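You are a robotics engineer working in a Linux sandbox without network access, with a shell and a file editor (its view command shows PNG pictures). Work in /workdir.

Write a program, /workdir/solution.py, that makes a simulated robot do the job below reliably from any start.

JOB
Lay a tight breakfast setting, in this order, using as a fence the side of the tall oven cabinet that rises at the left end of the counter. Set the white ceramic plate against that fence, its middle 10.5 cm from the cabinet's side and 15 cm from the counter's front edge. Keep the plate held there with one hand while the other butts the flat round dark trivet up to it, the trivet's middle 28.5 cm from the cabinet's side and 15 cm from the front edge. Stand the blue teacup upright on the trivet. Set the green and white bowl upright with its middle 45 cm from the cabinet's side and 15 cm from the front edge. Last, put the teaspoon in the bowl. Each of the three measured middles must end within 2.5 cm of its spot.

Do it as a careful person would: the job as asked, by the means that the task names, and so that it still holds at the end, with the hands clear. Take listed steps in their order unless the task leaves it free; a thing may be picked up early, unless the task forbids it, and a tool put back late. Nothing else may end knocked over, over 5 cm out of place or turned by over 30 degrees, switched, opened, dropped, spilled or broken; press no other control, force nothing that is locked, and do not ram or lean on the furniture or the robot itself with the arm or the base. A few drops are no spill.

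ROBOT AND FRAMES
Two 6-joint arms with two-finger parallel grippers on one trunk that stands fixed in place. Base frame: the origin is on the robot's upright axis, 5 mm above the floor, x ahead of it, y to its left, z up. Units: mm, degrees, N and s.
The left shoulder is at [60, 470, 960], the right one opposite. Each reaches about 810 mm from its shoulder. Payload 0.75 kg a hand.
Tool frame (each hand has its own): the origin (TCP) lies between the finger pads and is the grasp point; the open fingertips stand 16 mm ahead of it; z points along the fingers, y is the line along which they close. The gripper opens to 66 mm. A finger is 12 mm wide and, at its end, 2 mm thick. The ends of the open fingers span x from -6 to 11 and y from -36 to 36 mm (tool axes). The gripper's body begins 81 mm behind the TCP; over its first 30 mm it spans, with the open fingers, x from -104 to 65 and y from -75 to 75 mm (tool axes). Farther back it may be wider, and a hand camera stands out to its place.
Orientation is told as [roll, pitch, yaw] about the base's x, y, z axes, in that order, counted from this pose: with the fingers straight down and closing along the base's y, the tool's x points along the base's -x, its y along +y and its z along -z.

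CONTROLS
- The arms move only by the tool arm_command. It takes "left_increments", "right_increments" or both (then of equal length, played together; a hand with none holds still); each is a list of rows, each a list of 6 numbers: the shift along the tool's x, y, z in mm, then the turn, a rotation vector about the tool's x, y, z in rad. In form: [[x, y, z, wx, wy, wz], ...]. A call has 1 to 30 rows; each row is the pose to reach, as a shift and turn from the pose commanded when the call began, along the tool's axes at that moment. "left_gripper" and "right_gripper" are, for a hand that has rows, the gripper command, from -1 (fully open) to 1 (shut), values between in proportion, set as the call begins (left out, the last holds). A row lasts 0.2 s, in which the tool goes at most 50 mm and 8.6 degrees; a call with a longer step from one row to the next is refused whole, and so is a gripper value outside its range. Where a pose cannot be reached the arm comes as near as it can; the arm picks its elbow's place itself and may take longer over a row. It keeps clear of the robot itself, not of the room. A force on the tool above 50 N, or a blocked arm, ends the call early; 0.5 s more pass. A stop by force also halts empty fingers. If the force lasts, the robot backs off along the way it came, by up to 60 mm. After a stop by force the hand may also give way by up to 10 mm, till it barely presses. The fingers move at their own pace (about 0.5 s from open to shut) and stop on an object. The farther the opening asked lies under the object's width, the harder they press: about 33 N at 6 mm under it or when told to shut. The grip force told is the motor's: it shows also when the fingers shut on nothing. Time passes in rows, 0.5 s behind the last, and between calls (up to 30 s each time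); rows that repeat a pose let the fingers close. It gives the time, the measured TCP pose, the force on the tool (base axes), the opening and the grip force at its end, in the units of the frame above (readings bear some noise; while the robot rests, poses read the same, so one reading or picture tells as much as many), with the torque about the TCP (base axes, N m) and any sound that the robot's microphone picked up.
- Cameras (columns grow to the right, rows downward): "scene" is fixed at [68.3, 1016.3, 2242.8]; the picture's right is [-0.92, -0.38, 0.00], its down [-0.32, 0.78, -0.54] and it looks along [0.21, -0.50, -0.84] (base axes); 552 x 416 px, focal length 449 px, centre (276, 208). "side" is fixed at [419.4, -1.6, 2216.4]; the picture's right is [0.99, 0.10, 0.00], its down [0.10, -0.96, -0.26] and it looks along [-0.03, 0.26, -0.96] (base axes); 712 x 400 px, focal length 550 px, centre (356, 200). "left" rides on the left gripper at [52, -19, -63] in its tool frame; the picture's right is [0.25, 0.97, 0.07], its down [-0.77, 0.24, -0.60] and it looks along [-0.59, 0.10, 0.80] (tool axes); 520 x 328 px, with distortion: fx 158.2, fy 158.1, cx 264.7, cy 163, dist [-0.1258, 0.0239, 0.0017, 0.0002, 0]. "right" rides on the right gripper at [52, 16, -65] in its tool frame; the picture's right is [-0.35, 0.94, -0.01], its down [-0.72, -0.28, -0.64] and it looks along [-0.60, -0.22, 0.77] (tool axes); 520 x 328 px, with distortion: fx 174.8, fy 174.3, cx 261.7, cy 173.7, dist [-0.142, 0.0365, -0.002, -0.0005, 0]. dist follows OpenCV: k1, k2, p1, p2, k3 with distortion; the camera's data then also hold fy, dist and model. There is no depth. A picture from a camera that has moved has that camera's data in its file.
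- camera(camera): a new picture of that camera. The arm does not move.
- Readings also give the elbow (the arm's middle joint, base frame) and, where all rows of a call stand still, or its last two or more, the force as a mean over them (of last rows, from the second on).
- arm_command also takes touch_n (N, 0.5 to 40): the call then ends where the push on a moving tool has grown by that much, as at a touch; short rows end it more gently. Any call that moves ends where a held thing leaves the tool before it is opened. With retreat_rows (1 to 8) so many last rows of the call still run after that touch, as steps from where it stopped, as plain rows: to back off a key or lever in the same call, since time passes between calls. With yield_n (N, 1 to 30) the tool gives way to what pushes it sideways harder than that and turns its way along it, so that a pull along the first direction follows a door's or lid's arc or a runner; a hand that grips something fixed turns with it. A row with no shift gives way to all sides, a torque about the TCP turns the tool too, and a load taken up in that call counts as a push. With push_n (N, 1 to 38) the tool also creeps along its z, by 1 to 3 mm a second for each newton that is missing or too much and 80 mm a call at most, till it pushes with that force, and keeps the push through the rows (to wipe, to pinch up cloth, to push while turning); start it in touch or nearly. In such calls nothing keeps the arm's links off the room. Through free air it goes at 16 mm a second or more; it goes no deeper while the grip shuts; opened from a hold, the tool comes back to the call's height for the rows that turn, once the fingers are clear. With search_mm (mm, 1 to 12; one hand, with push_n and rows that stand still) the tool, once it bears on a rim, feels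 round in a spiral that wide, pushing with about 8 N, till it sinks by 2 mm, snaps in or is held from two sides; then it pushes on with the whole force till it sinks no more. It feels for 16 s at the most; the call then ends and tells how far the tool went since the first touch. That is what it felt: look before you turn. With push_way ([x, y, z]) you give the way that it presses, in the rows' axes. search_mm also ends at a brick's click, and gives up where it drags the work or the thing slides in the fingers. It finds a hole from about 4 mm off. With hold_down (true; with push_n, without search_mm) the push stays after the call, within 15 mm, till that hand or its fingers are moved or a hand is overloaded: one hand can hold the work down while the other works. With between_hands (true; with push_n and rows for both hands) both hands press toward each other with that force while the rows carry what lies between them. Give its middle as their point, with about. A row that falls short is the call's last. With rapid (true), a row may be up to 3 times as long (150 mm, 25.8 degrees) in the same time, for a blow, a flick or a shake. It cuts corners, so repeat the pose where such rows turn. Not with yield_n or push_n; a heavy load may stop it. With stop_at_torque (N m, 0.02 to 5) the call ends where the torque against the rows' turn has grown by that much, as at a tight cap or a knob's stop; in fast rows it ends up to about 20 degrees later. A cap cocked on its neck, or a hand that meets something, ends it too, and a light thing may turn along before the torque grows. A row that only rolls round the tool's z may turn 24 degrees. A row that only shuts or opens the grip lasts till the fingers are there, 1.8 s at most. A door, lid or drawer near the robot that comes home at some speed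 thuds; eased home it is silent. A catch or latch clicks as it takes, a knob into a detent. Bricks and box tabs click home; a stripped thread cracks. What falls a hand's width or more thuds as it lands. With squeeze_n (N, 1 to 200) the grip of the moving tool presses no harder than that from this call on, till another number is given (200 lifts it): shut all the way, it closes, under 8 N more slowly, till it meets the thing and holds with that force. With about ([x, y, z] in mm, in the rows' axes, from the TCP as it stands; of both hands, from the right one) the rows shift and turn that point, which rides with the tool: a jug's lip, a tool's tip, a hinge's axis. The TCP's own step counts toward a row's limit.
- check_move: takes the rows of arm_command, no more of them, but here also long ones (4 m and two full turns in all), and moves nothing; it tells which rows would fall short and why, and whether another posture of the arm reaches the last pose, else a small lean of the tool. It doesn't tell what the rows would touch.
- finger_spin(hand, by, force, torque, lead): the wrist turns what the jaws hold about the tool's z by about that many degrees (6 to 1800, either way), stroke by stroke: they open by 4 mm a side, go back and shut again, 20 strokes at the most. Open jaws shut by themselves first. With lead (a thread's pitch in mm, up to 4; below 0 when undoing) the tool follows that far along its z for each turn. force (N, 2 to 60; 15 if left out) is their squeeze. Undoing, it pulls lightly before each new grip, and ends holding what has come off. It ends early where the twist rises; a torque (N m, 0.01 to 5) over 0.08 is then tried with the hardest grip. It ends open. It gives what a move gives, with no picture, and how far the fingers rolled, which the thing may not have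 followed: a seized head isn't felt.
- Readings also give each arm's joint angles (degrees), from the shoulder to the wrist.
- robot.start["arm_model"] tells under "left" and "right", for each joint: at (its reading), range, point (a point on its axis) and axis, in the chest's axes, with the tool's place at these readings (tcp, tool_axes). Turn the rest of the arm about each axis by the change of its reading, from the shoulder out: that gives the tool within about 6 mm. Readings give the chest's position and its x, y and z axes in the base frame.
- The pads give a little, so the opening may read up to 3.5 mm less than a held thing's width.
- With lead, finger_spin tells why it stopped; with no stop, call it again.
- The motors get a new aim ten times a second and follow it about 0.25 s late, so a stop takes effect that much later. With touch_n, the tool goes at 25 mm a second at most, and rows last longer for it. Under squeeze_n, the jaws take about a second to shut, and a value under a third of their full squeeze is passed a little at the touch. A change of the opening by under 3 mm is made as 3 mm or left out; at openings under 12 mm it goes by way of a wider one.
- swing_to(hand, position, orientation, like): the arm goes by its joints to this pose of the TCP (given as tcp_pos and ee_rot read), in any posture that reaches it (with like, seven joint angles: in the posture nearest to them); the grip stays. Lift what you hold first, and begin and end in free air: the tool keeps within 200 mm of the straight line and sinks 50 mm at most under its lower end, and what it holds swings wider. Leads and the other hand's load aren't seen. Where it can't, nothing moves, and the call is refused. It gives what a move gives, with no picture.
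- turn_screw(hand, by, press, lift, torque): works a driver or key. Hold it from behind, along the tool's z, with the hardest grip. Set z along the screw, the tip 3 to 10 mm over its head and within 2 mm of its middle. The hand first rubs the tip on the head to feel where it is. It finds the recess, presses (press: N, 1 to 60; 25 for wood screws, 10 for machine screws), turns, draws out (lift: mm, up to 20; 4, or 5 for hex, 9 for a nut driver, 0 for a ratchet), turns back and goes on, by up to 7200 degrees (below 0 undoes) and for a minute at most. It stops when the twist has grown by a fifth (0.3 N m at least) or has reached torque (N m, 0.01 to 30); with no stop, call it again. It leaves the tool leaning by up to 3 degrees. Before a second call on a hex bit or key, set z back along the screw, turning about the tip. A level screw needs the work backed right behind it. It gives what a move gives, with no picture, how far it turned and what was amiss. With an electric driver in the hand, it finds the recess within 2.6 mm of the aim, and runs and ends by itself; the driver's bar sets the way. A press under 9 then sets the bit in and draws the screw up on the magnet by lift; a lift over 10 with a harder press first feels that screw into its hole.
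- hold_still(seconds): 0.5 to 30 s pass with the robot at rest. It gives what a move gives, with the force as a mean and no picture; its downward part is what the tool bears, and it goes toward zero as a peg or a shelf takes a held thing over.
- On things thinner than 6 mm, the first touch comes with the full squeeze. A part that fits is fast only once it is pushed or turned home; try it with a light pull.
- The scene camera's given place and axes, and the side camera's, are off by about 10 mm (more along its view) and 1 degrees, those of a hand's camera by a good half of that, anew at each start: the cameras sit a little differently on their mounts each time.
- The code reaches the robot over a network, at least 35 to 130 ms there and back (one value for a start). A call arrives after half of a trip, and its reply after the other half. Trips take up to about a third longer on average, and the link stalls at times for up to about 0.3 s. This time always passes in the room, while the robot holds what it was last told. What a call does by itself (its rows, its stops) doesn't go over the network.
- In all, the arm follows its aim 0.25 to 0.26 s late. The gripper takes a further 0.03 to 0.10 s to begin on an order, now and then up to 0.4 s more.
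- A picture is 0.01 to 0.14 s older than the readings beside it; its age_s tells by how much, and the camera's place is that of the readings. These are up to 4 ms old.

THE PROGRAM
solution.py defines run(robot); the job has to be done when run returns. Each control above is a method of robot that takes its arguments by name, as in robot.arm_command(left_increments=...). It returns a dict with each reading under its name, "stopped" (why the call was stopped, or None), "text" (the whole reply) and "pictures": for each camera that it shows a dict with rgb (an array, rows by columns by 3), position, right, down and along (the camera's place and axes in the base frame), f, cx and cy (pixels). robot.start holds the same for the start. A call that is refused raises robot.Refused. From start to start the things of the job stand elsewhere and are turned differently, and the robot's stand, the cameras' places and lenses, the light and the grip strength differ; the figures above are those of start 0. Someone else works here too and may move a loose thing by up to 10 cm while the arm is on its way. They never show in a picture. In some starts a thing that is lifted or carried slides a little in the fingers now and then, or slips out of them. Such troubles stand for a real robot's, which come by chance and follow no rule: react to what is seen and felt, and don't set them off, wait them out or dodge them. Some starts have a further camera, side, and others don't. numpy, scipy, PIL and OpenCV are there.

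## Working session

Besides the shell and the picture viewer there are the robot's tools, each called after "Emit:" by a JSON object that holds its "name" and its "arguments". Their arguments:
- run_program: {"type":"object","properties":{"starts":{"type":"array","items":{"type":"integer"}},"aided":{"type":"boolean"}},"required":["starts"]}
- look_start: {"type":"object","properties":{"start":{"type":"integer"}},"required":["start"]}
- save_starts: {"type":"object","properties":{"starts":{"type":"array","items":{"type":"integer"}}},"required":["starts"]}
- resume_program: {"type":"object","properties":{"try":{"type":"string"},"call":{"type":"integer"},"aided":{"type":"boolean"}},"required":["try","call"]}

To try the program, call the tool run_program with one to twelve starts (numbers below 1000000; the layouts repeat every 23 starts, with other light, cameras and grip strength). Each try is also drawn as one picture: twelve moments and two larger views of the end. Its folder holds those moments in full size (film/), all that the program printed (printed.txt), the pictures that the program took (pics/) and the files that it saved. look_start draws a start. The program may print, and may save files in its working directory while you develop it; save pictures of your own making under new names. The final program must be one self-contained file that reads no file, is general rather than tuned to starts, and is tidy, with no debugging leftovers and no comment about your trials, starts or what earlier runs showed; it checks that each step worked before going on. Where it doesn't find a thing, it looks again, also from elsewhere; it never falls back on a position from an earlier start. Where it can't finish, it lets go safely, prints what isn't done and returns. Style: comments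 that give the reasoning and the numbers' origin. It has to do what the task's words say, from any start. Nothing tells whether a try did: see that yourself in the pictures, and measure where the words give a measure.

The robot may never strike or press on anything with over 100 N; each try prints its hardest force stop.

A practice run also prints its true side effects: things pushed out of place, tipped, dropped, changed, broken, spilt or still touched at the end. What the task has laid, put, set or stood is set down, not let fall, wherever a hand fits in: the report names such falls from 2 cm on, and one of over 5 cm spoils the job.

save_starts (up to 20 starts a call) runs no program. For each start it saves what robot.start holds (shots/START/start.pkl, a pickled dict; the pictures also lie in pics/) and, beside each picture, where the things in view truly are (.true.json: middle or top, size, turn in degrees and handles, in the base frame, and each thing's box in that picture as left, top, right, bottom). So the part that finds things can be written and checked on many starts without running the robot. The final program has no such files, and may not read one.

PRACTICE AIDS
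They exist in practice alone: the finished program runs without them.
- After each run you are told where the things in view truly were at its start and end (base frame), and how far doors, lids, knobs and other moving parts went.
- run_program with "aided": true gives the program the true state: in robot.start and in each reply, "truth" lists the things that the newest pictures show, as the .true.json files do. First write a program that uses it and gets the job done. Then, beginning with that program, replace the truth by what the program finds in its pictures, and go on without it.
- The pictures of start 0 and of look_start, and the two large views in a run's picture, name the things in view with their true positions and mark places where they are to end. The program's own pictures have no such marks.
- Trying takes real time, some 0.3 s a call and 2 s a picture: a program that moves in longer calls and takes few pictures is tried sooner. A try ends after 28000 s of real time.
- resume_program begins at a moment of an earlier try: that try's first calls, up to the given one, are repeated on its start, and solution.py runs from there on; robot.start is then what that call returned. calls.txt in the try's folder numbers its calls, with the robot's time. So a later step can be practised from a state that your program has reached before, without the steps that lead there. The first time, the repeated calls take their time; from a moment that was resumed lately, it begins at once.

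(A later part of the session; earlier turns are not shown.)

View /workdir/dev/o.png

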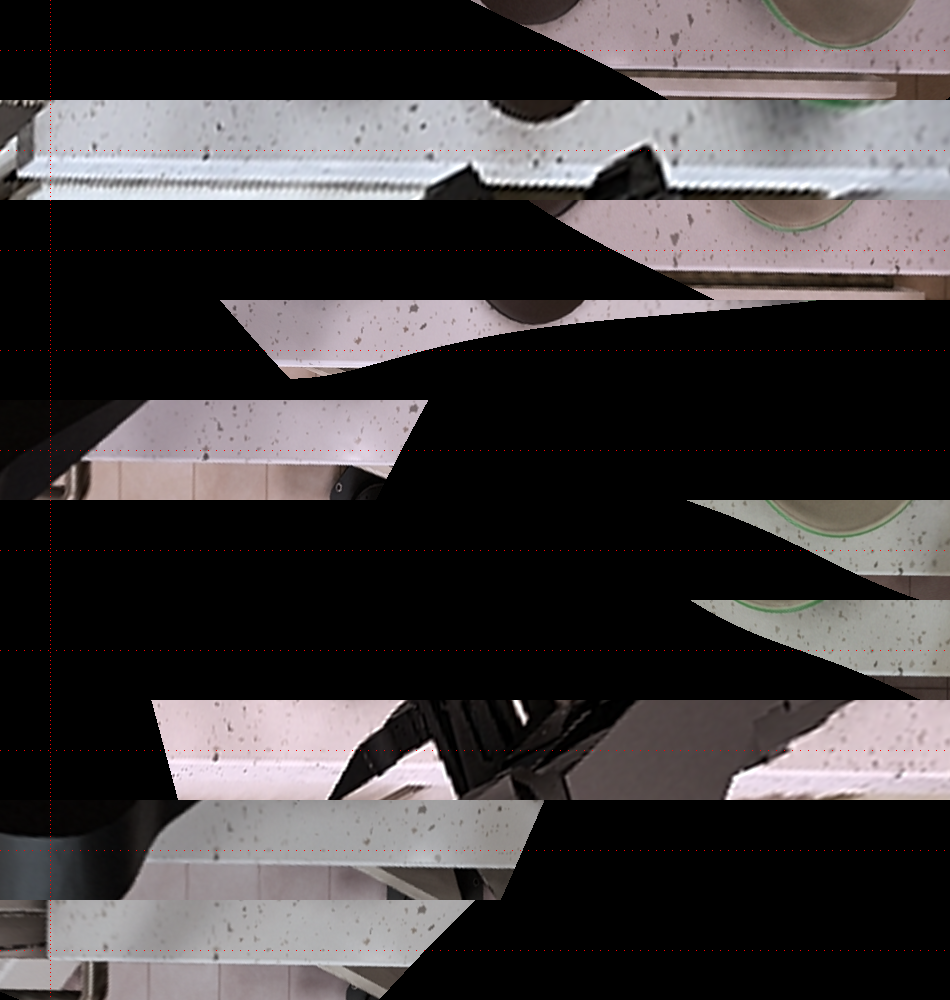

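```bash
cd /workdir/dev && wc -l p*_*.py log_tail.py && cat p0_head.py p1_view.py
```

```text
   80 p0_head.py
  313 p1_view.py
  242 p2_find.py
  171 p3_arm.py
   82 p4_plan.py
  250 p5_scene.py
  351 p6_job.py
   62 log_tail.py
 1551 total
import itertools
from dataclasses import dataclass, replace

import cv2
import numpy as np
from scipy import ndimage
from scipy.optimize import least_squares
from scipy.spatial.transform import Rotation

DEBUG = {}
UP = np.array([0.0, 0.0, 1.0])
FINGERS_DOWN = np.diag([-1.0, 1.0, -1.0])  # tool axes at roll = pitch = yaw = 0


class Setback(Exception):
    """An attempt went wrong, but another may succeed."""


class Trouble(Exception):
    """The job can't be finished."""


def unit(v):
    return np.asarray(v, float) / np.linalg.norm(v)


def heading(degrees):
    return np.array([np.cos(np.radians(degrees)), np.sin(np.radians(degrees)), 0.0])


def azimuth(v):
    return float(np.degrees(np.arctan2(v[1], v[0])))


def turn(axis, degrees):
    return Rotation.from_rotvec(unit(axis) * np.radians(degrees)).as_matrix()


def flat(v):
    return np.array([v[0], v[1], 0.0])


def apart(a, b):
    return float(np.hypot(a[0] - b[0], a[1] - b[1]))


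def pose(position, axes):
    matrix = np.eye(4)
    matrix[:3, :3], matrix[:3, 3] = axes, position
    return matrix


def shifted(matrix, by):
    return pose(matrix[:3, 3] + by, matrix[:3, :3])


def nudged(matrix, step):
    """The pose shifted by step[:3] (mm) and turned on the spot by step[3:] (degrees)."""
    spin = Rotation.from_rotvec(np.radians(step[3:])).as_matrix()
    return pose(matrix[:3, 3] + step[:3], spin @ matrix[:3, :3])


def difference(a, b):
    """The step that nudges pose b onto pose a."""
    spin = Rotation.from_matrix(a[:3, :3] @ b[:3, :3].T).as_rotvec()
    return np.r_[a[:3, 3] - b[:3, 3], np.degrees(spin)]


def apply(matrix, points):
    return np.asarray(points) @ matrix[:3, :3].T + matrix[:3, 3]


def blur(image, sigma):
    return cv2.GaussianBlur(image, (0, 0), sigma)


def disc(radius):
    return cv2.getStructuringElement(cv2.MORPH_ELLIPSE, (2 * int(radius) + 1,) * 2)


def crest(three):
    """Where the parabola through three neighbouring values is highest, from the middle one."""
    return np.clip((three[0] - three[2]) / (2 * (three[0] - 2 * three[1] + three[2]) - 1e-9), -1, 1)


class Grid:
    """A level raster in the base frame: rows run along x, columns along y."""

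    def __init__(self, low, high, cell):
        self.low, self.cell = np.array(low[:2], float), cell
        self.x, self.y = np.meshgrid(np.arange(low[0], high[0] + cell / 2, cell),
                                     np.arange(low[1], high[1] + cell / 2, cell), indexing="ij")
        self.shape = self.x.shape

    @classmethod
    def around(cls, middle, half, cell):
        return cls(np.asarray(middle) - half, np.asarray(middle) + half, cell)

    def points(self, z):
        return np.dstack([self.x, self.y, np.full(self.shape, z)])

    def distances(self, point):
        return np.hypot(self.x - point[0], self.y - point[1])

    def place(self, index):
        return self.low + self.cell * np.asarray(index, float)

    def peak(self, image):
        """An image's highest value, and its place to a fraction of a cell."""
        i, j = np.add(np.unravel_index(image[1:-1, 1:-1].argmax(), np.subtract(self.shape, 2)), 1)
        return float(image[i, j]), self.place((i + crest(image[i - 1:i + 2, j]), j + crest(image[i, j - 1:j + 2])))

    def sample(self, image, points):
        index = (np.asarray(points)[..., :2] - self.low) / self.cell
        return ndimage.map_coordinates(image, np.moveaxis(index, -1, 0), order=1, mode="nearest")


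# All that lies ahead of the robot and within either arm's reach.
AHEAD = Grid((120, -900), (1000, 1100), 2.0)


# The corners of the open fingertips that a hand's camera sees farthest out (tool axes).
TIP_CORNERS = np.array([[6.0, -34.0, 16.0], [6.0, 34.0, 16.0]])


class View:
    """One picture with its lens and pose.

    given is the pose that was told for what carries the camera (the tool, or a fixed camera
    itself), mount the camera's pose on it, and error the step from given to the truth.
    """

    def __init__(self, name, picture, tool=None):
        self.name, self.on_hand = name, tool is not None
        self.rgb = np.asarray(picture["rgb"], np.float32)
        self.focal = np.array([picture["f"], picture.get("fy", picture["f"])])
        self.centre = np.array([picture["cx"], picture["cy"]]) - 0.5  # pixel middles at integers
        self.dist = np.array(picture.get("dist", np.zeros(5)), float)
        axes = np.column_stack([picture["right"], picture["down"], picture["along"]])
        self.pose = pose(picture["position"], Rotation.from_matrix(axes).as_matrix())
        self.given = tool if self.on_hand else self.pose
        self.mount = np.linalg.inv(self.given) @ self.pose
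        self.error = np.zeros(6)
        self.white = np.log(np.percentile(self.rgb, 75, axis=(0, 1)) + 12)  # until the counter is known
        # The usual size of that error (mm and degrees), from the robot's description.
        self.doubt = np.repeat([4.0, 2.5] if self.on_hand else [10.0, 0.7], 3)

    def pose_with(self, error):
        return nudged(self.given, error) @ self.mount

    def correct(self, error):
        self.error, self.pose = error, self.pose_with(error)

    def project(self, points):
        """Pixels of base-frame points, and which of them fall in the picture."""
        local = (points - self.pose[:3, 3]) @ self.pose[:3, :3]
        depth = np.maximum(local[..., 2], 1.0)
        x, y = local[..., 0] / depth, local[..., 1] / depth
        k1, k2, p1, p2, k3 = self.dist
        r2 = x * x + y * y
        gain = 1 + r2 * (k1 + r2 * (k2 + r2 * k3))
        pixels = np.stack([x * gain + 2 * p1 * x * y + p2 * (r2 + 2 * x * x),
                           y * gain + 2 * p2 * x * y + p1 * (r2 + 2 * y * y)], -1)
        pixels = pixels * self.focal + self.centre
        # Far off the axis the lens polynomial folds back into the picture.
        seen = (r2 < 6) & (1 + r2 * (3 * k1 + 5 * k2 * r2) > 0.2) & (local[..., 2] > 1)
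        rows, columns = self.rgb.shape[:2]
        seen &= (pixels[..., 0] >= 0) & (pixels[..., 0] <= columns - 1)
        seen &= (pixels[..., 1] >= 0) & (pixels[..., 1] <= rows - 1)
        return pixels, seen

    def colours(self, points):
        """Log colours at a 2-D array of points; logs make contrast independent of the light."""
        pixels, seen = self.project(points)
        pixels = np.clip(pixels, -1, 4000).astype(np.float32)
        rgb = cv2.remap(self.rgb, pixels, None, cv2.INTER_CUBIC, borderMode=cv2.BORDER_REPLICATE)
        return np.log(np.maximum(rgb, 0) + 12), seen  # the offset quiets the grain in black

    def rays(self, points):
        """Unit directions to base-frame points, in the camera's own axes."""
        local = (points - self.pose[:3, 3]) @ self.pose[:3, :3]
        return local / np.linalg.norm(local, axis=-1, keepdims=True)

    def grain(self, points):
        """Roughly how many mm of a level surface one pixel covers at these points."""
        offset = points - self.pose[:3, 3]
        depth = np.maximum(offset @ self.pose[:3, 2], 1.0)
        slant = np.linalg.norm(offset, axis=-1) / np.maximum(-offset[..., 2], 1.0)
        return depth * slant / self.focal[0]


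def sight_fingertips(view, light):
    """The camera's shift (tool axes) that puts the ends of the two black shapes on the fingertips."""
    z, y = np.meshgrid(np.arange(-25, 65, 0.25), np.arange(-70, 70, 0.25), indexing="ij")
    plane = np.dstack([np.full(z.shape, TIP_CORNERS[0, 0]), y, z])
    pixels = view.project(apply(view.given, plane))[0].astype(np.float32)
    light = cv2.remap(light, pixels, None, cv2.INTER_LINEAR, borderValue=1)
    near_black = cv2.dilate((light < 0.36).astype(np.uint8), disc(8)) > 0  # shadows are only grey
    labels, _ = ndimage.label(near_black & (light < 0.55))
    fingers = sorted(set(labels[0]) - {0}, key=lambda label: -np.sum(labels[0] == label))[:2]
    if len(fingers) < 2 or np.isin(labels[-1], fingers).any():
        return None
    tips = [plane[(labels == f) & (z > z[labels == f].max() - 1)].mean(0) for f in fingers]
    camera = view.mount[:3, 3]
    rays = np.array([unit(tip - camera) for tip in sorted(tips, key=lambda tip: tip[1])])
    fit = least_squares(lambda error: np.cross(TIP_CORNERS - camera - error, rays).ravel(), np.zeros(3))
    return fit.x if np.abs(fit.fun).max() < 0.8 and np.linalg.norm(fit.x) < 35 else None


def mount_error(views):
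    """How far (tool axes) a hand's camera sits from its given place; None if it can't be told yet.

    The views show the open fingers, which are black in all of them. Something dark behind a finger
    makes it look longer, so the answer has to stand also without each pixel's lightest view.
    """
    lights = np.sort([view.rgb.max(2) / np.percentile(view.rgb.max(2), 80) for view in views], axis=0)
    errors = [sight_fingertips(views[-1], light) for light in lights[-2:]]
    errors = [error for error in errors if error is not None]
    return errors[1] if len(errors) == 2 and np.linalg.norm(errors[0] - errors[1]) < 2 else None


def on_level(camera, rays, z):
    """Where rays (in the axes of a camera pose) meet the height z."""
    ways = rays @ camera[:3, :3].T
    return camera[:3, 3] + ways * ((z - camera[2, 3]) / np.minimum(ways[..., 2:], -1e-3))


def speckles(view, z):
    """The counter's dark specks as this view shows them on AHEAD, and a weight for each cell.

    The smaller curvature of the brightness answers to spots, but not to edges or shadows.
    """
    points = AHEAD.points(z)
    colours, seen = view.colours(points)
    grey = blur(colours.mean(2), 2.0)
    a, b, c = (cv2.Sobel(grey, -1, *order) / 4 for order in ((2, 0), (1, 1), (0, 2)))
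    spots = (a + c) / 2 - np.hypot((a - c) / 2, b)
    grain = view.grain(points)
    seen &= grain < 7  # the specks are 3 to 10 mm across
    if seen.any():
        seen &= grey > np.percentile(grey[seen], 90) - 0.8  # not the black robot or the trivet
    seen = cv2.erode(seen.astype(np.float32), disc(4))
    spots = np.clip(spots, -0.0012, 0.0075)  # so that no single strong spot decides a match
    spots -= blur(spots * seen, 8) / np.maximum(blur(seen, 8), 1e-3)
    return 100 * spots * seen, (seen / np.maximum(grain, 1.5) ** 2).astype(np.float32)


def match_patches(new, known, search, half=17):
    """Cells of two speckle images that show the same patch of counter: two arrays of indices."""
    (image, weight), (reference, known_weight) = new, known
    size = 2 * half + 1
    filled = cv2.blur(((weight > 0) & (known_weight > 0)).astype(np.float32), (size, size))
    rim = half + search
    filled[:rim] = filled[-rim:] = filled[:, :rim] = filled[:, -rim:] = 0
    stride = int(np.clip(np.sqrt((filled > 0.6).sum() / 300), 6, half))
    here, there = [], []
    for i, j in np.argwhere(filled[::stride, ::stride] > 0.6) * stride:
        patch = image[i - half:i + half + 1, j - half:j + half + 1]
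        window = reference[i - rim:i + rim + 1, j - rim:j + rim + 1]
        score = cv2.matchTemplate(window, patch, cv2.TM_CCOEFF_NORMED)
        a, b = np.unravel_index(score.argmax(), score.shape)
        if 0.42 < score[a, b] and 0 < a < 2 * search and 0 < b < 2 * search:
            here.append((i, j))
            there.append((i + a - search + crest(score[a - 1:a + 2, b]),
                          j + b - search + crest(score[a, b - 1:b + 2])))
    return np.reshape(here, (-1, 2)).astype(float), np.reshape(there, (-1, 2))


class SpeckleMap:
    """The counter's speckle pattern, gathered from this start's pictures.

    Matching a picture to it gives the camera's true pose over the counter, and so the hand's.
    """

    def __init__(self, z):
        self.z = z
        self.bare, self.witnesses = np.zeros(AHEAD.shape, bool), []
        self.clear()

    def clear(self):
        self.total, self.weight = np.zeros((2, *AHEAD.shape), np.float32)

    def add(self, view):
        image, weight = speckles(view, self.z)
        self.total += image * weight
        self.weight += weight

    def confirm(self, view):
        """Mark as bare where this view and one from elsewhere show the same specks."""
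        image, _ = speckles(view, self.z)
        strength, eye = np.sqrt(blur(image * image, 6) + 0.003), view.pose[:3, 3]
        for other, other_strength, other_eye in self.witnesses:
            if np.linalg.norm(eye - other_eye) > 60:
                self.bare |= blur(image * other, 6) > 0.5 * strength * other_strength
        self.witnesses.append((image, strength, eye))

    def lift(self, index):
        return np.c_[AHEAD.place(index), np.full(len(index), self.z)]

    def align(self, view, guess, search):
        """One round of matching and pose fitting; gives the number of patches that agree."""
        known = self.total / np.maximum(self.weight, 1e-6), self.weight
        here, there = match_patches(speckles(view, self.z), known, search)
        if len(here) < 10:
            return 0
        _, agree = cv2.findHomography(here, there, cv2.RANSAC, 2.0 if search > 8 else 1.0)
        agree = agree.ravel() > 0
        if agree.sum() < 10:
            return 0
        rays, targets = view.rays(self.lift(here[agree])), self.lift(there[agree])
        weight = 1 / np.maximum(view.grain(targets), 1.0)[:, None]

        def misfit(error):
            miss = on_level(view.pose_with(error), rays, self.z) - targets
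            return np.r_[(miss[:, :2] * weight).ravel(), (error - guess) / view.doubt]

        fit = least_squares(misfit, view.error, loss="soft_l1")
        view.correct(fit.x)
        view.white = np.median(view.colours(targets[None])[0][0], axis=0)
        return int((np.hypot(*fit.fun[:-6].reshape(-1, 2).T) < 1.5).sum())

    def locate(self, view):
        """Correct the view's pose; gives the number of patches that agree, 0 if they are too few."""
        guess, best = view.error, (0, view.error)
        for yaw in (0, 5, -5):  # patches only match while they are turned by a few degrees
            view.correct(guess + [0, 0, 0, 0, 0, yaw])
            count = self.align(view, guess, 28) and self.align(view, guess, 8) and self.align(view, guess, 3)
            if count > best[0] and (count >= 50 or np.all(np.abs(view.error - guess) < 5 * view.doubt)):
                best = count, view.error
            if best[0] >= 50:
                break
        count, error = best if best[0] >= 25 else (0, guess)
        view.correct(error)
        return count

    def adjust(self, views):
        """Fit all poses and the counter's height together, so that their errors average out."""
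        images = [speckles(view, self.z) for view in views]
        pairs = []
        for a, b in itertools.combinations(range(len(views)), 2):
            here, there = (self.lift(index) for index in match_patches(images[a], images[b], 3))
            if len(here) >= 10:
                grain = np.hypot(views[a].grain(here), views[b].grain(there))[:, None]
                pairs.append((a, b, views[a].rays(here), views[b].rays(there), grain))
        if not pairs:
            return
        doubts = np.array([view.doubt for view in views])
        # One arm's error is much the same in all its views, so their spacing gives a good scale.
        alike = 0.85 * np.array([[a.name == b.name for a in views] for b in views]) + 0.15 * np.eye(len(views))
        unlikeliness = np.linalg.inv(np.linalg.cholesky(alike))
        mean_height = np.mean([view.pose[2, 3] for view in views]) - self.z

        def misfit(x):
            errors, z = x[:-1].reshape(-1, 6), x[-1]
            poses = [view.pose_with(error) for view, error in zip(views, errors)]
            # Dividing by the scale keeps the fit from shrinking the scene to shrink its misses.
            scale = (np.mean([p[2, 3] for p in poses]) - z) / mean_height
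            miss = np.concatenate([(on_level(poses[a], ra, z) - on_level(poses[b], rb, z))[:, :2] / grain
                                   for a, b, ra, rb, grain in pairs]).ravel() * 2 / scale
            return np.r_[miss / (1 + miss * miss) ** 0.35, (unlikeliness @ (errors / doubts)).ravel()]

        start = np.r_[np.ravel([view.error for view in views]), self.z]
        x = least_squares(misfit, start, x_scale="jac", max_nfev=40).x
        self.z = x[-1]
        self.clear()
        for view, error in zip(views, x[:-1].reshape(-1, 6)):
            view.correct(error)
            self.add(view)


def spot_trivet(view, z):
    """The trivet in one uncorrected view, as (score, place): a dark disc with light all round."""
    grid = Grid((150, -800), (850, 900), 4.0)
    colours, seen = view.colours(grid.points(z + 10))
    grey = np.where(seen, blur(colours.mean(2), 0.8), np.nan)
    pad = 32
    padded = np.pad(grey, pad, constant_values=np.nan)

    def at(radius, degrees):
        i, j = np.round(heading(degrees)[:2] * radius / grid.cell).astype(int) + pad
        return padded[i:i + grid.shape[0], j:j + grid.shape[1]]

    best = (0.0, np.zeros(3))
    for radius in (66, 75, 84):  # the height is only guessed, so the size is too
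        votes = [np.clip((at(radius + 13, a) - np.fmax(at(radius - 13, a), at(radius / 3, a))) / 0.6, -0.5, 1)
                 for a in range(0, 360, 15)]
        score = blur(np.nan_to_num(votes).mean(0), 1.0)
        index = np.unravel_index(score.argmax(), grid.shape)
        if score[index] > best[0]:
            best = float(score[index]), np.r_[grid.place(index), z]
    return best
```

```bash
cd /workdir/dev && cat p2_find.py
```

```text
@dataclass
class Thing:
    """Something seen: the middle of its foot, its size, and where its handle points."""
    place: np.ndarray
    radius: float
    height: float
    score: float
    handle: np.ndarray = None

    def lies_like(self, other):
        turned = self.height < 30 and self.handle is not None and self.handle @ other.handle < 0.97
        return apart(self.place, other.place) < 14 and not turned


@dataclass
class Counter:
    """The corner of the front edge and the fence, and the ways to the right and to the back."""
    corner: np.ndarray
    right: np.ndarray
    back: np.ndarray

    def at(self, from_fence, from_edge, height=0.0):
        return self.corner + from_fence * self.right + from_edge * self.back + height * UP

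    def measure(self, points):
        return (points - self.corner) @ np.column_stack([self.right, self.back, UP])


def correlate(image, kernel):
    return cv2.filter2D(np.ascontiguousarray(image, np.float32), -1, kernel.astype(np.float32))


def offsets(reach, cell):
    """A kernel's cells as complex numbers x + iy, in mm from its middle."""
    line = cell * np.arange(-int(reach / cell), int(reach / cell) + 1)
    return line[:, None] + 1j * line


def mean_over(image, mask):
    return correlate(image, mask / mask.sum())


def slope_of(image):
    return (cv2.Sobel(image, -1, 0, 1) + 1j * cv2.Sobel(image, -1, 1, 0)) / 8


def edges(view, grid, z):
    """A view laid on the height z: its edges, its log colours and where it shows anything.

    An edge is its slope squared as a complex number, so dark-to-light and light-to-dark count
    alike. Its strength levels off at about 1 % a cell, as white rims on the counter are faint.
    """
    colours, seen = view.colours(grid.points(z))
    colours = blur(colours, 0.9)
    square = (slope_of(colours) ** 2).mean(2)
    seen = cv2.erode(seen.astype(np.float32), disc(3))
    return square / (np.abs(square) + 0.012 ** 2) * seen, colours - view.white, seen


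def darkness(colours):
    """0 for the counter and the crockery, 1 for the trivet and the robot."""
    return np.clip((-0.55 - colours.max(-1)) / 0.35, 0, 1)


def blueness(colours):
    """0 for all that is grey, teal or black, 1 for the cup's glaze."""
    tint = np.minimum(colours[..., 2] - colours[..., 1], 0.7 * (colours[..., 2] - colours[..., 0]))
    return np.clip((tint - 0.2) / 0.15, 0, 1) * (colours[..., 2] > -1.1)


def find_line(slopes, shown, near, normal, span, length, yaws):
    """The first long, straight rise in brightness along normal: a point on it and its own normal.

    Lines farther out are drawers, floor tiles or panels.
    """
    distances, along = np.arange(*span, 1.0), np.arange(*length, 3.0)
    normals = [turn(UP, yaw) @ normal for yaw in np.arange(-yaws, yaws + 0.1, 0.25)]
    scores = []
    for n in normals:
        points = near + distances[:, None, None] * n + along[:, None] * np.cross(n, UP)
        rise = (AHEAD.sample(slopes, points) * complex(n[0], -n[1])).real
        scores.append(rise.mean(1) / (AHEAD.sample(shown, points).mean(1) + 0.5))
    scores = scores - ndimage.grey_opening(scores, (1, 15)).clip(0) / 2  # shadows set in more gently
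    row = np.max(scores, axis=1).argmax()
    profile = scores[row]
    peaks = (profile == ndimage.maximum_filter1d(profile, 13)) & (profile > max(0.15, 0.6 * profile.max()))
    DEBUG.setdefault('line', []).append((profile[peaks.argmax()], profile[:max(1,peaks.argmax()-12)].max(), profile.max()))
    return (near + distances[peaks.argmax()] * normals[row], normals[row]) if peaks.any() else None


def find_counter(views, z, trivet):
    """The front edge is where its light chamfer begins; the fence where the top turns dark."""
    slopes, shown = np.zeros(AHEAD.shape, complex), np.zeros(AHEAD.shape)
    for view in views:
        colours, seen = view.colours(AHEAD.points(z))
        seen = cv2.erode(seen * (1 - darkness(blur(colours, 2) - view.white)), disc(2))
        slope = slope_of(blur(colours.mean(2), 0.9))
        slopes += seen * slope / np.hypot(np.abs(slope), 0.04)
        shown += seen
    # The light band's outer end shows best, but with the front face it lies up to 15 mm too far out.
    outer = find_line(-slopes, shown, np.r_[trivet[:2], z], heading(180), (0, 260), (-250, 450), 14)
    if outer is None:
        return None
    edge = find_line(slopes, shown, *outer, (-26, 4), (-250, 450), 2) or (outer[0] - 7 * outer[1], outer[1])
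    back = -edge[1]
    fence = find_line(-slopes, shown, edge[0], np.cross(UP, back), (200, 750), (0, 330), 1)
    return fence and Counter(fence[0] - 2 * back, np.cross(back, UP), back)


# Rim radius and height. Bowls come in several sizes, about 0.91 times as high as their radius.
RIMS = {"plate": [(r, 20.0) for r in (95.0, 97.0, 99.0, 101.0, 103.0)],
        "trivet": [(r, 9.0) for r in (72.0, 75.0, 78.0)],
        "cup": [(r, 62.0 * r / 42) for r in (40.0, 42.0, 44.0)],
        "bowl": [(r, 0.91 * r) for r in np.arange(65.0, 84, 2)],
        "jar": [(0.265 * height, height) for height in np.arange(113.0, 141, 3)]}


def looks_like(name, colours, seen, radius, cell):
    """From 0 to 1: whether the colours in and round a rim of this radius suit the thing."""
    away = np.abs(offsets(radius + 32, cell))
    inside, around = away < radius - 8, (away > radius + 2) & (away < radius + 32)
    if name == "trivet":
        dark = mean_over(darkness(colours) * seen, inside) / (mean_over(seen, inside) + 0.02)
        return np.clip((dark - 0.2) / 0.4, 0, 1)  # the cup may cover a third of it
    if name == "jar":  # the honey jar's lid is golden
        return mean_over(np.clip((colours[..., 0] - colours[..., 2] - 0.25) / 0.2, 0, 1) * seen, inside)
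    plain = 1 - mean_over(np.clip(np.ptp(colours, axis=2) / 0.2 - 1.5, 0, 1) * seen, inside)
    if name == "cup":
        light = 1 - mean_over(darkness(colours) * seen, inside) ** 2
        return plain * light * np.clip(0.4 + mean_over(blueness(colours) * seen, around) / 0.03, 0, 1)
    return plain


def find_round(name, views, z, grid, allowed):
    """The best fitting rim of this kind of thing, standing on the height z, in all views at once."""
    best = None
    for radius, height in RIMS[name]:
        spokes = offsets(radius + 6, grid.cell)
        ring = np.exp(-0.5 * ((np.abs(spokes) - radius) / 1.6) ** 2)
        kernel = ring / ring.sum() * np.exp(2j * np.angle(spokes))
        fit, shown = 0.0, 0.35  # a glimpse of a third of a rim shall count as half a find
        for view in views:
            field, colours, seen = edges(view, grid, z + height)
            if name != "trivet":
                seen = seen * (1 - cv2.erode(darkness(colours), disc(2)))
            rim = correlate(field.real * seen, kernel.real) + correlate(field.imag * seen, kernel.imag)
            fit = fit + rim * looks_like(name, colours, seen, radius, grid.cell)
            shown = shown + mean_over(seen, ring)
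        score, place = grid.peak(allowed * fit / shown)
        DEBUG[name] = fit / shown if best is None else np.maximum(DEBUG[name], fit / shown)
        if best is None or score > best.score:
            best = Thing(np.r_[place, z], radius, height, score)
    return best


def passing(view, points, middle):
    """How far from middle the sight lines to these points cross its height."""
    eye = view.pose[:3, 3]
    return np.linalg.norm(eye - middle + (points - eye) * (middle[2] - eye[2]) / (points[..., 2:] - eye[2]), axis=-1)


def past_thing(view, points, thing, foot, margin):
    """Where the sight lines miss a thing that narrows downward to this share of its rim."""
    return np.all([passing(view, points, thing.place + share * thing.height * UP)
                   > thing.radius * (foot + (1 - foot) * share) + margin for share in np.linspace(0, 1, 7)], axis=0)


def past_robot(view, colours):
    """Where a view laid on a 2 mm grid doesn't show the robot: black, and wider than the spoon's head."""
    dark = cv2.morphologyEx((darkness(colours - view.white) > 0.5).astype(np.uint8), cv2.MORPH_OPEN, disc(2))
    if not view.on_hand:
        dark = cv2.morphologyEx(dark, cv2.MORPH_CLOSE, disc(4))  # the hand's housing has slots
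    robot = ndimage.binary_dilation(cv2.erode(dark, disc(8)), iterations=30, mask=dark)
    return ~ndimage.binary_dilation(robot, disc(2))


def find_handle(views, cup):
    """Where the cup's handle points: the side on which there is blue beside the cup's outline."""
    ways = np.array([heading(a) for a in range(0, 360, 5)])
    loop = np.array([(50, 52), (58, 52), (65, 46), (66, 38), (62, 28), (54, 21)])  # radius, height
    points = cup.place + ways[:, None] * loop[:, :1] + loop[:, 1:] * UP
    votes = np.zeros(len(ways))
    for view in views:
        colours, seen = view.colours(points)
        colours -= view.white
        blue = blueness(colours)
        seen &= past_thing(view, points, cup, foot=0.75, margin=4)
        votes += (seen * (blue - 0.4 * (1 - blue) * (1 - darkness(colours)))).sum(1)
    return ways[ndimage.gaussian_filter1d(votes, 1.5, mode="wrap").argmax()]


def fine_detail(view, points):
    """Signs of polished steel on a 2 mm grid: where the view shows anything, glitter, and thin lines.

    Taking off a 30 mm median removes shadows and the outlines of larger things.
    """
    colours, seen = view.colours(points)
    grey = blur(colours.mean(2), 0.6)
    coarse = cv2.medianBlur(np.clip(grey * 80 - 195, 0, 255).astype(np.uint8), 15) / np.float32(80)
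    slope = slope_of(grey - coarse)
    glitter = np.clip((np.abs(slope) - 0.05) / 0.1, 0, 1)  # harsher than all but a few of the counter's specks
    return seen & past_robot(view, colours), glitter, slope ** 2 / (np.abs(slope) ** 2 + 0.015 ** 2)


def spoon_in_bowl(view, bowl):
    """Whether the bowl's smooth inside shows the spoon's glitter."""
    grid = Grid.around(bowl.place, 130, 2.0)
    points = grid.points(bowl.place[2] + 25)
    seen, glitter, _ = fine_detail(view, points)
    seen = ndimage.binary_erosion(seen, disc(4))
    seen &= passing(view, points, bowl.place + bowl.height * UP) < bowl.radius - 14
    return (seen * glitter).sum() * grid.cell ** 2 > 700  # square mm; the head alone covers about 1000


def find_spoon(views, z, grid, allowed, others, expected):
    """The spoon: a glittering oval head with thin lines running on from it, clear of the other things."""
    points, sums = grid.points(z + 6), 0.0
    for view in views:
        seen, glitter, lines = fine_detail(view, points)
        for name, thing in others.items():
            seen &= past_thing(view, points, thing, foot=0.5 if name == "bowl" else 1, margin=12)
        sums = sums + seen * np.array([seen, glitter, lines])
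    shown = sums[0].real + 0.3
    hidden, glitter, lines = 0.3 / shown, sums[1].real / shown, sums[2] / shown

    def rate(length, yaw):
        cells = offsets(length / 2 + 20, grid.cell) * np.exp(-1j * np.radians(yaw)) * 140 / length
        along, across = cells.real, np.abs(cells.imag)  # for a 140 mm spoon, whose head is 44 by 29 mm
        oval, stem = np.hypot((along + 48) / 22, across / 14.5), (along > -20) & (along < 68)
        head = mean_over(glitter, oval < 1) - mean_over(glitter, (oval > 1.3) & (oval < 1.8))
        head += 0.3 * mean_over(hidden, oval < 1) ** 2  # a hidden head speaks neither for nor against
        lengthwise = -(lines * np.exp(-2j * np.radians(yaw))).real
        handle, flanks = (mean_over(lengthwise, stem & band) for band in (across < 6.5, np.abs(across - 18) < 4))
        fit = 2 / (1 / head.clip(1e-3) + 1 / (1.5 * (handle - flanks.clip(0))).clip(1e-3))
        if expected and expected.radius and expected.handle @ heading(yaw) > 0.98:  # less proof will do just as it last lay
            fit *= np.clip(2 - grid.distances(expected.place) / 25, 1, 1.4)
        score, place = grid.peak(allowed * fit)
        return Thing(np.r_[place, z], length / 2, 14.0, score, heading(yaw))

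    rough = max((rate(140, yaw) for yaw in range(0, 360, 6)), key=lambda spoon: spoon.score)
    return max((rate(length, azimuth(rough.handle) + yaw) for length in (130, 140, 150) for yaw in (-2, 0, 2)),
               key=lambda spoon: spoon.score)
```

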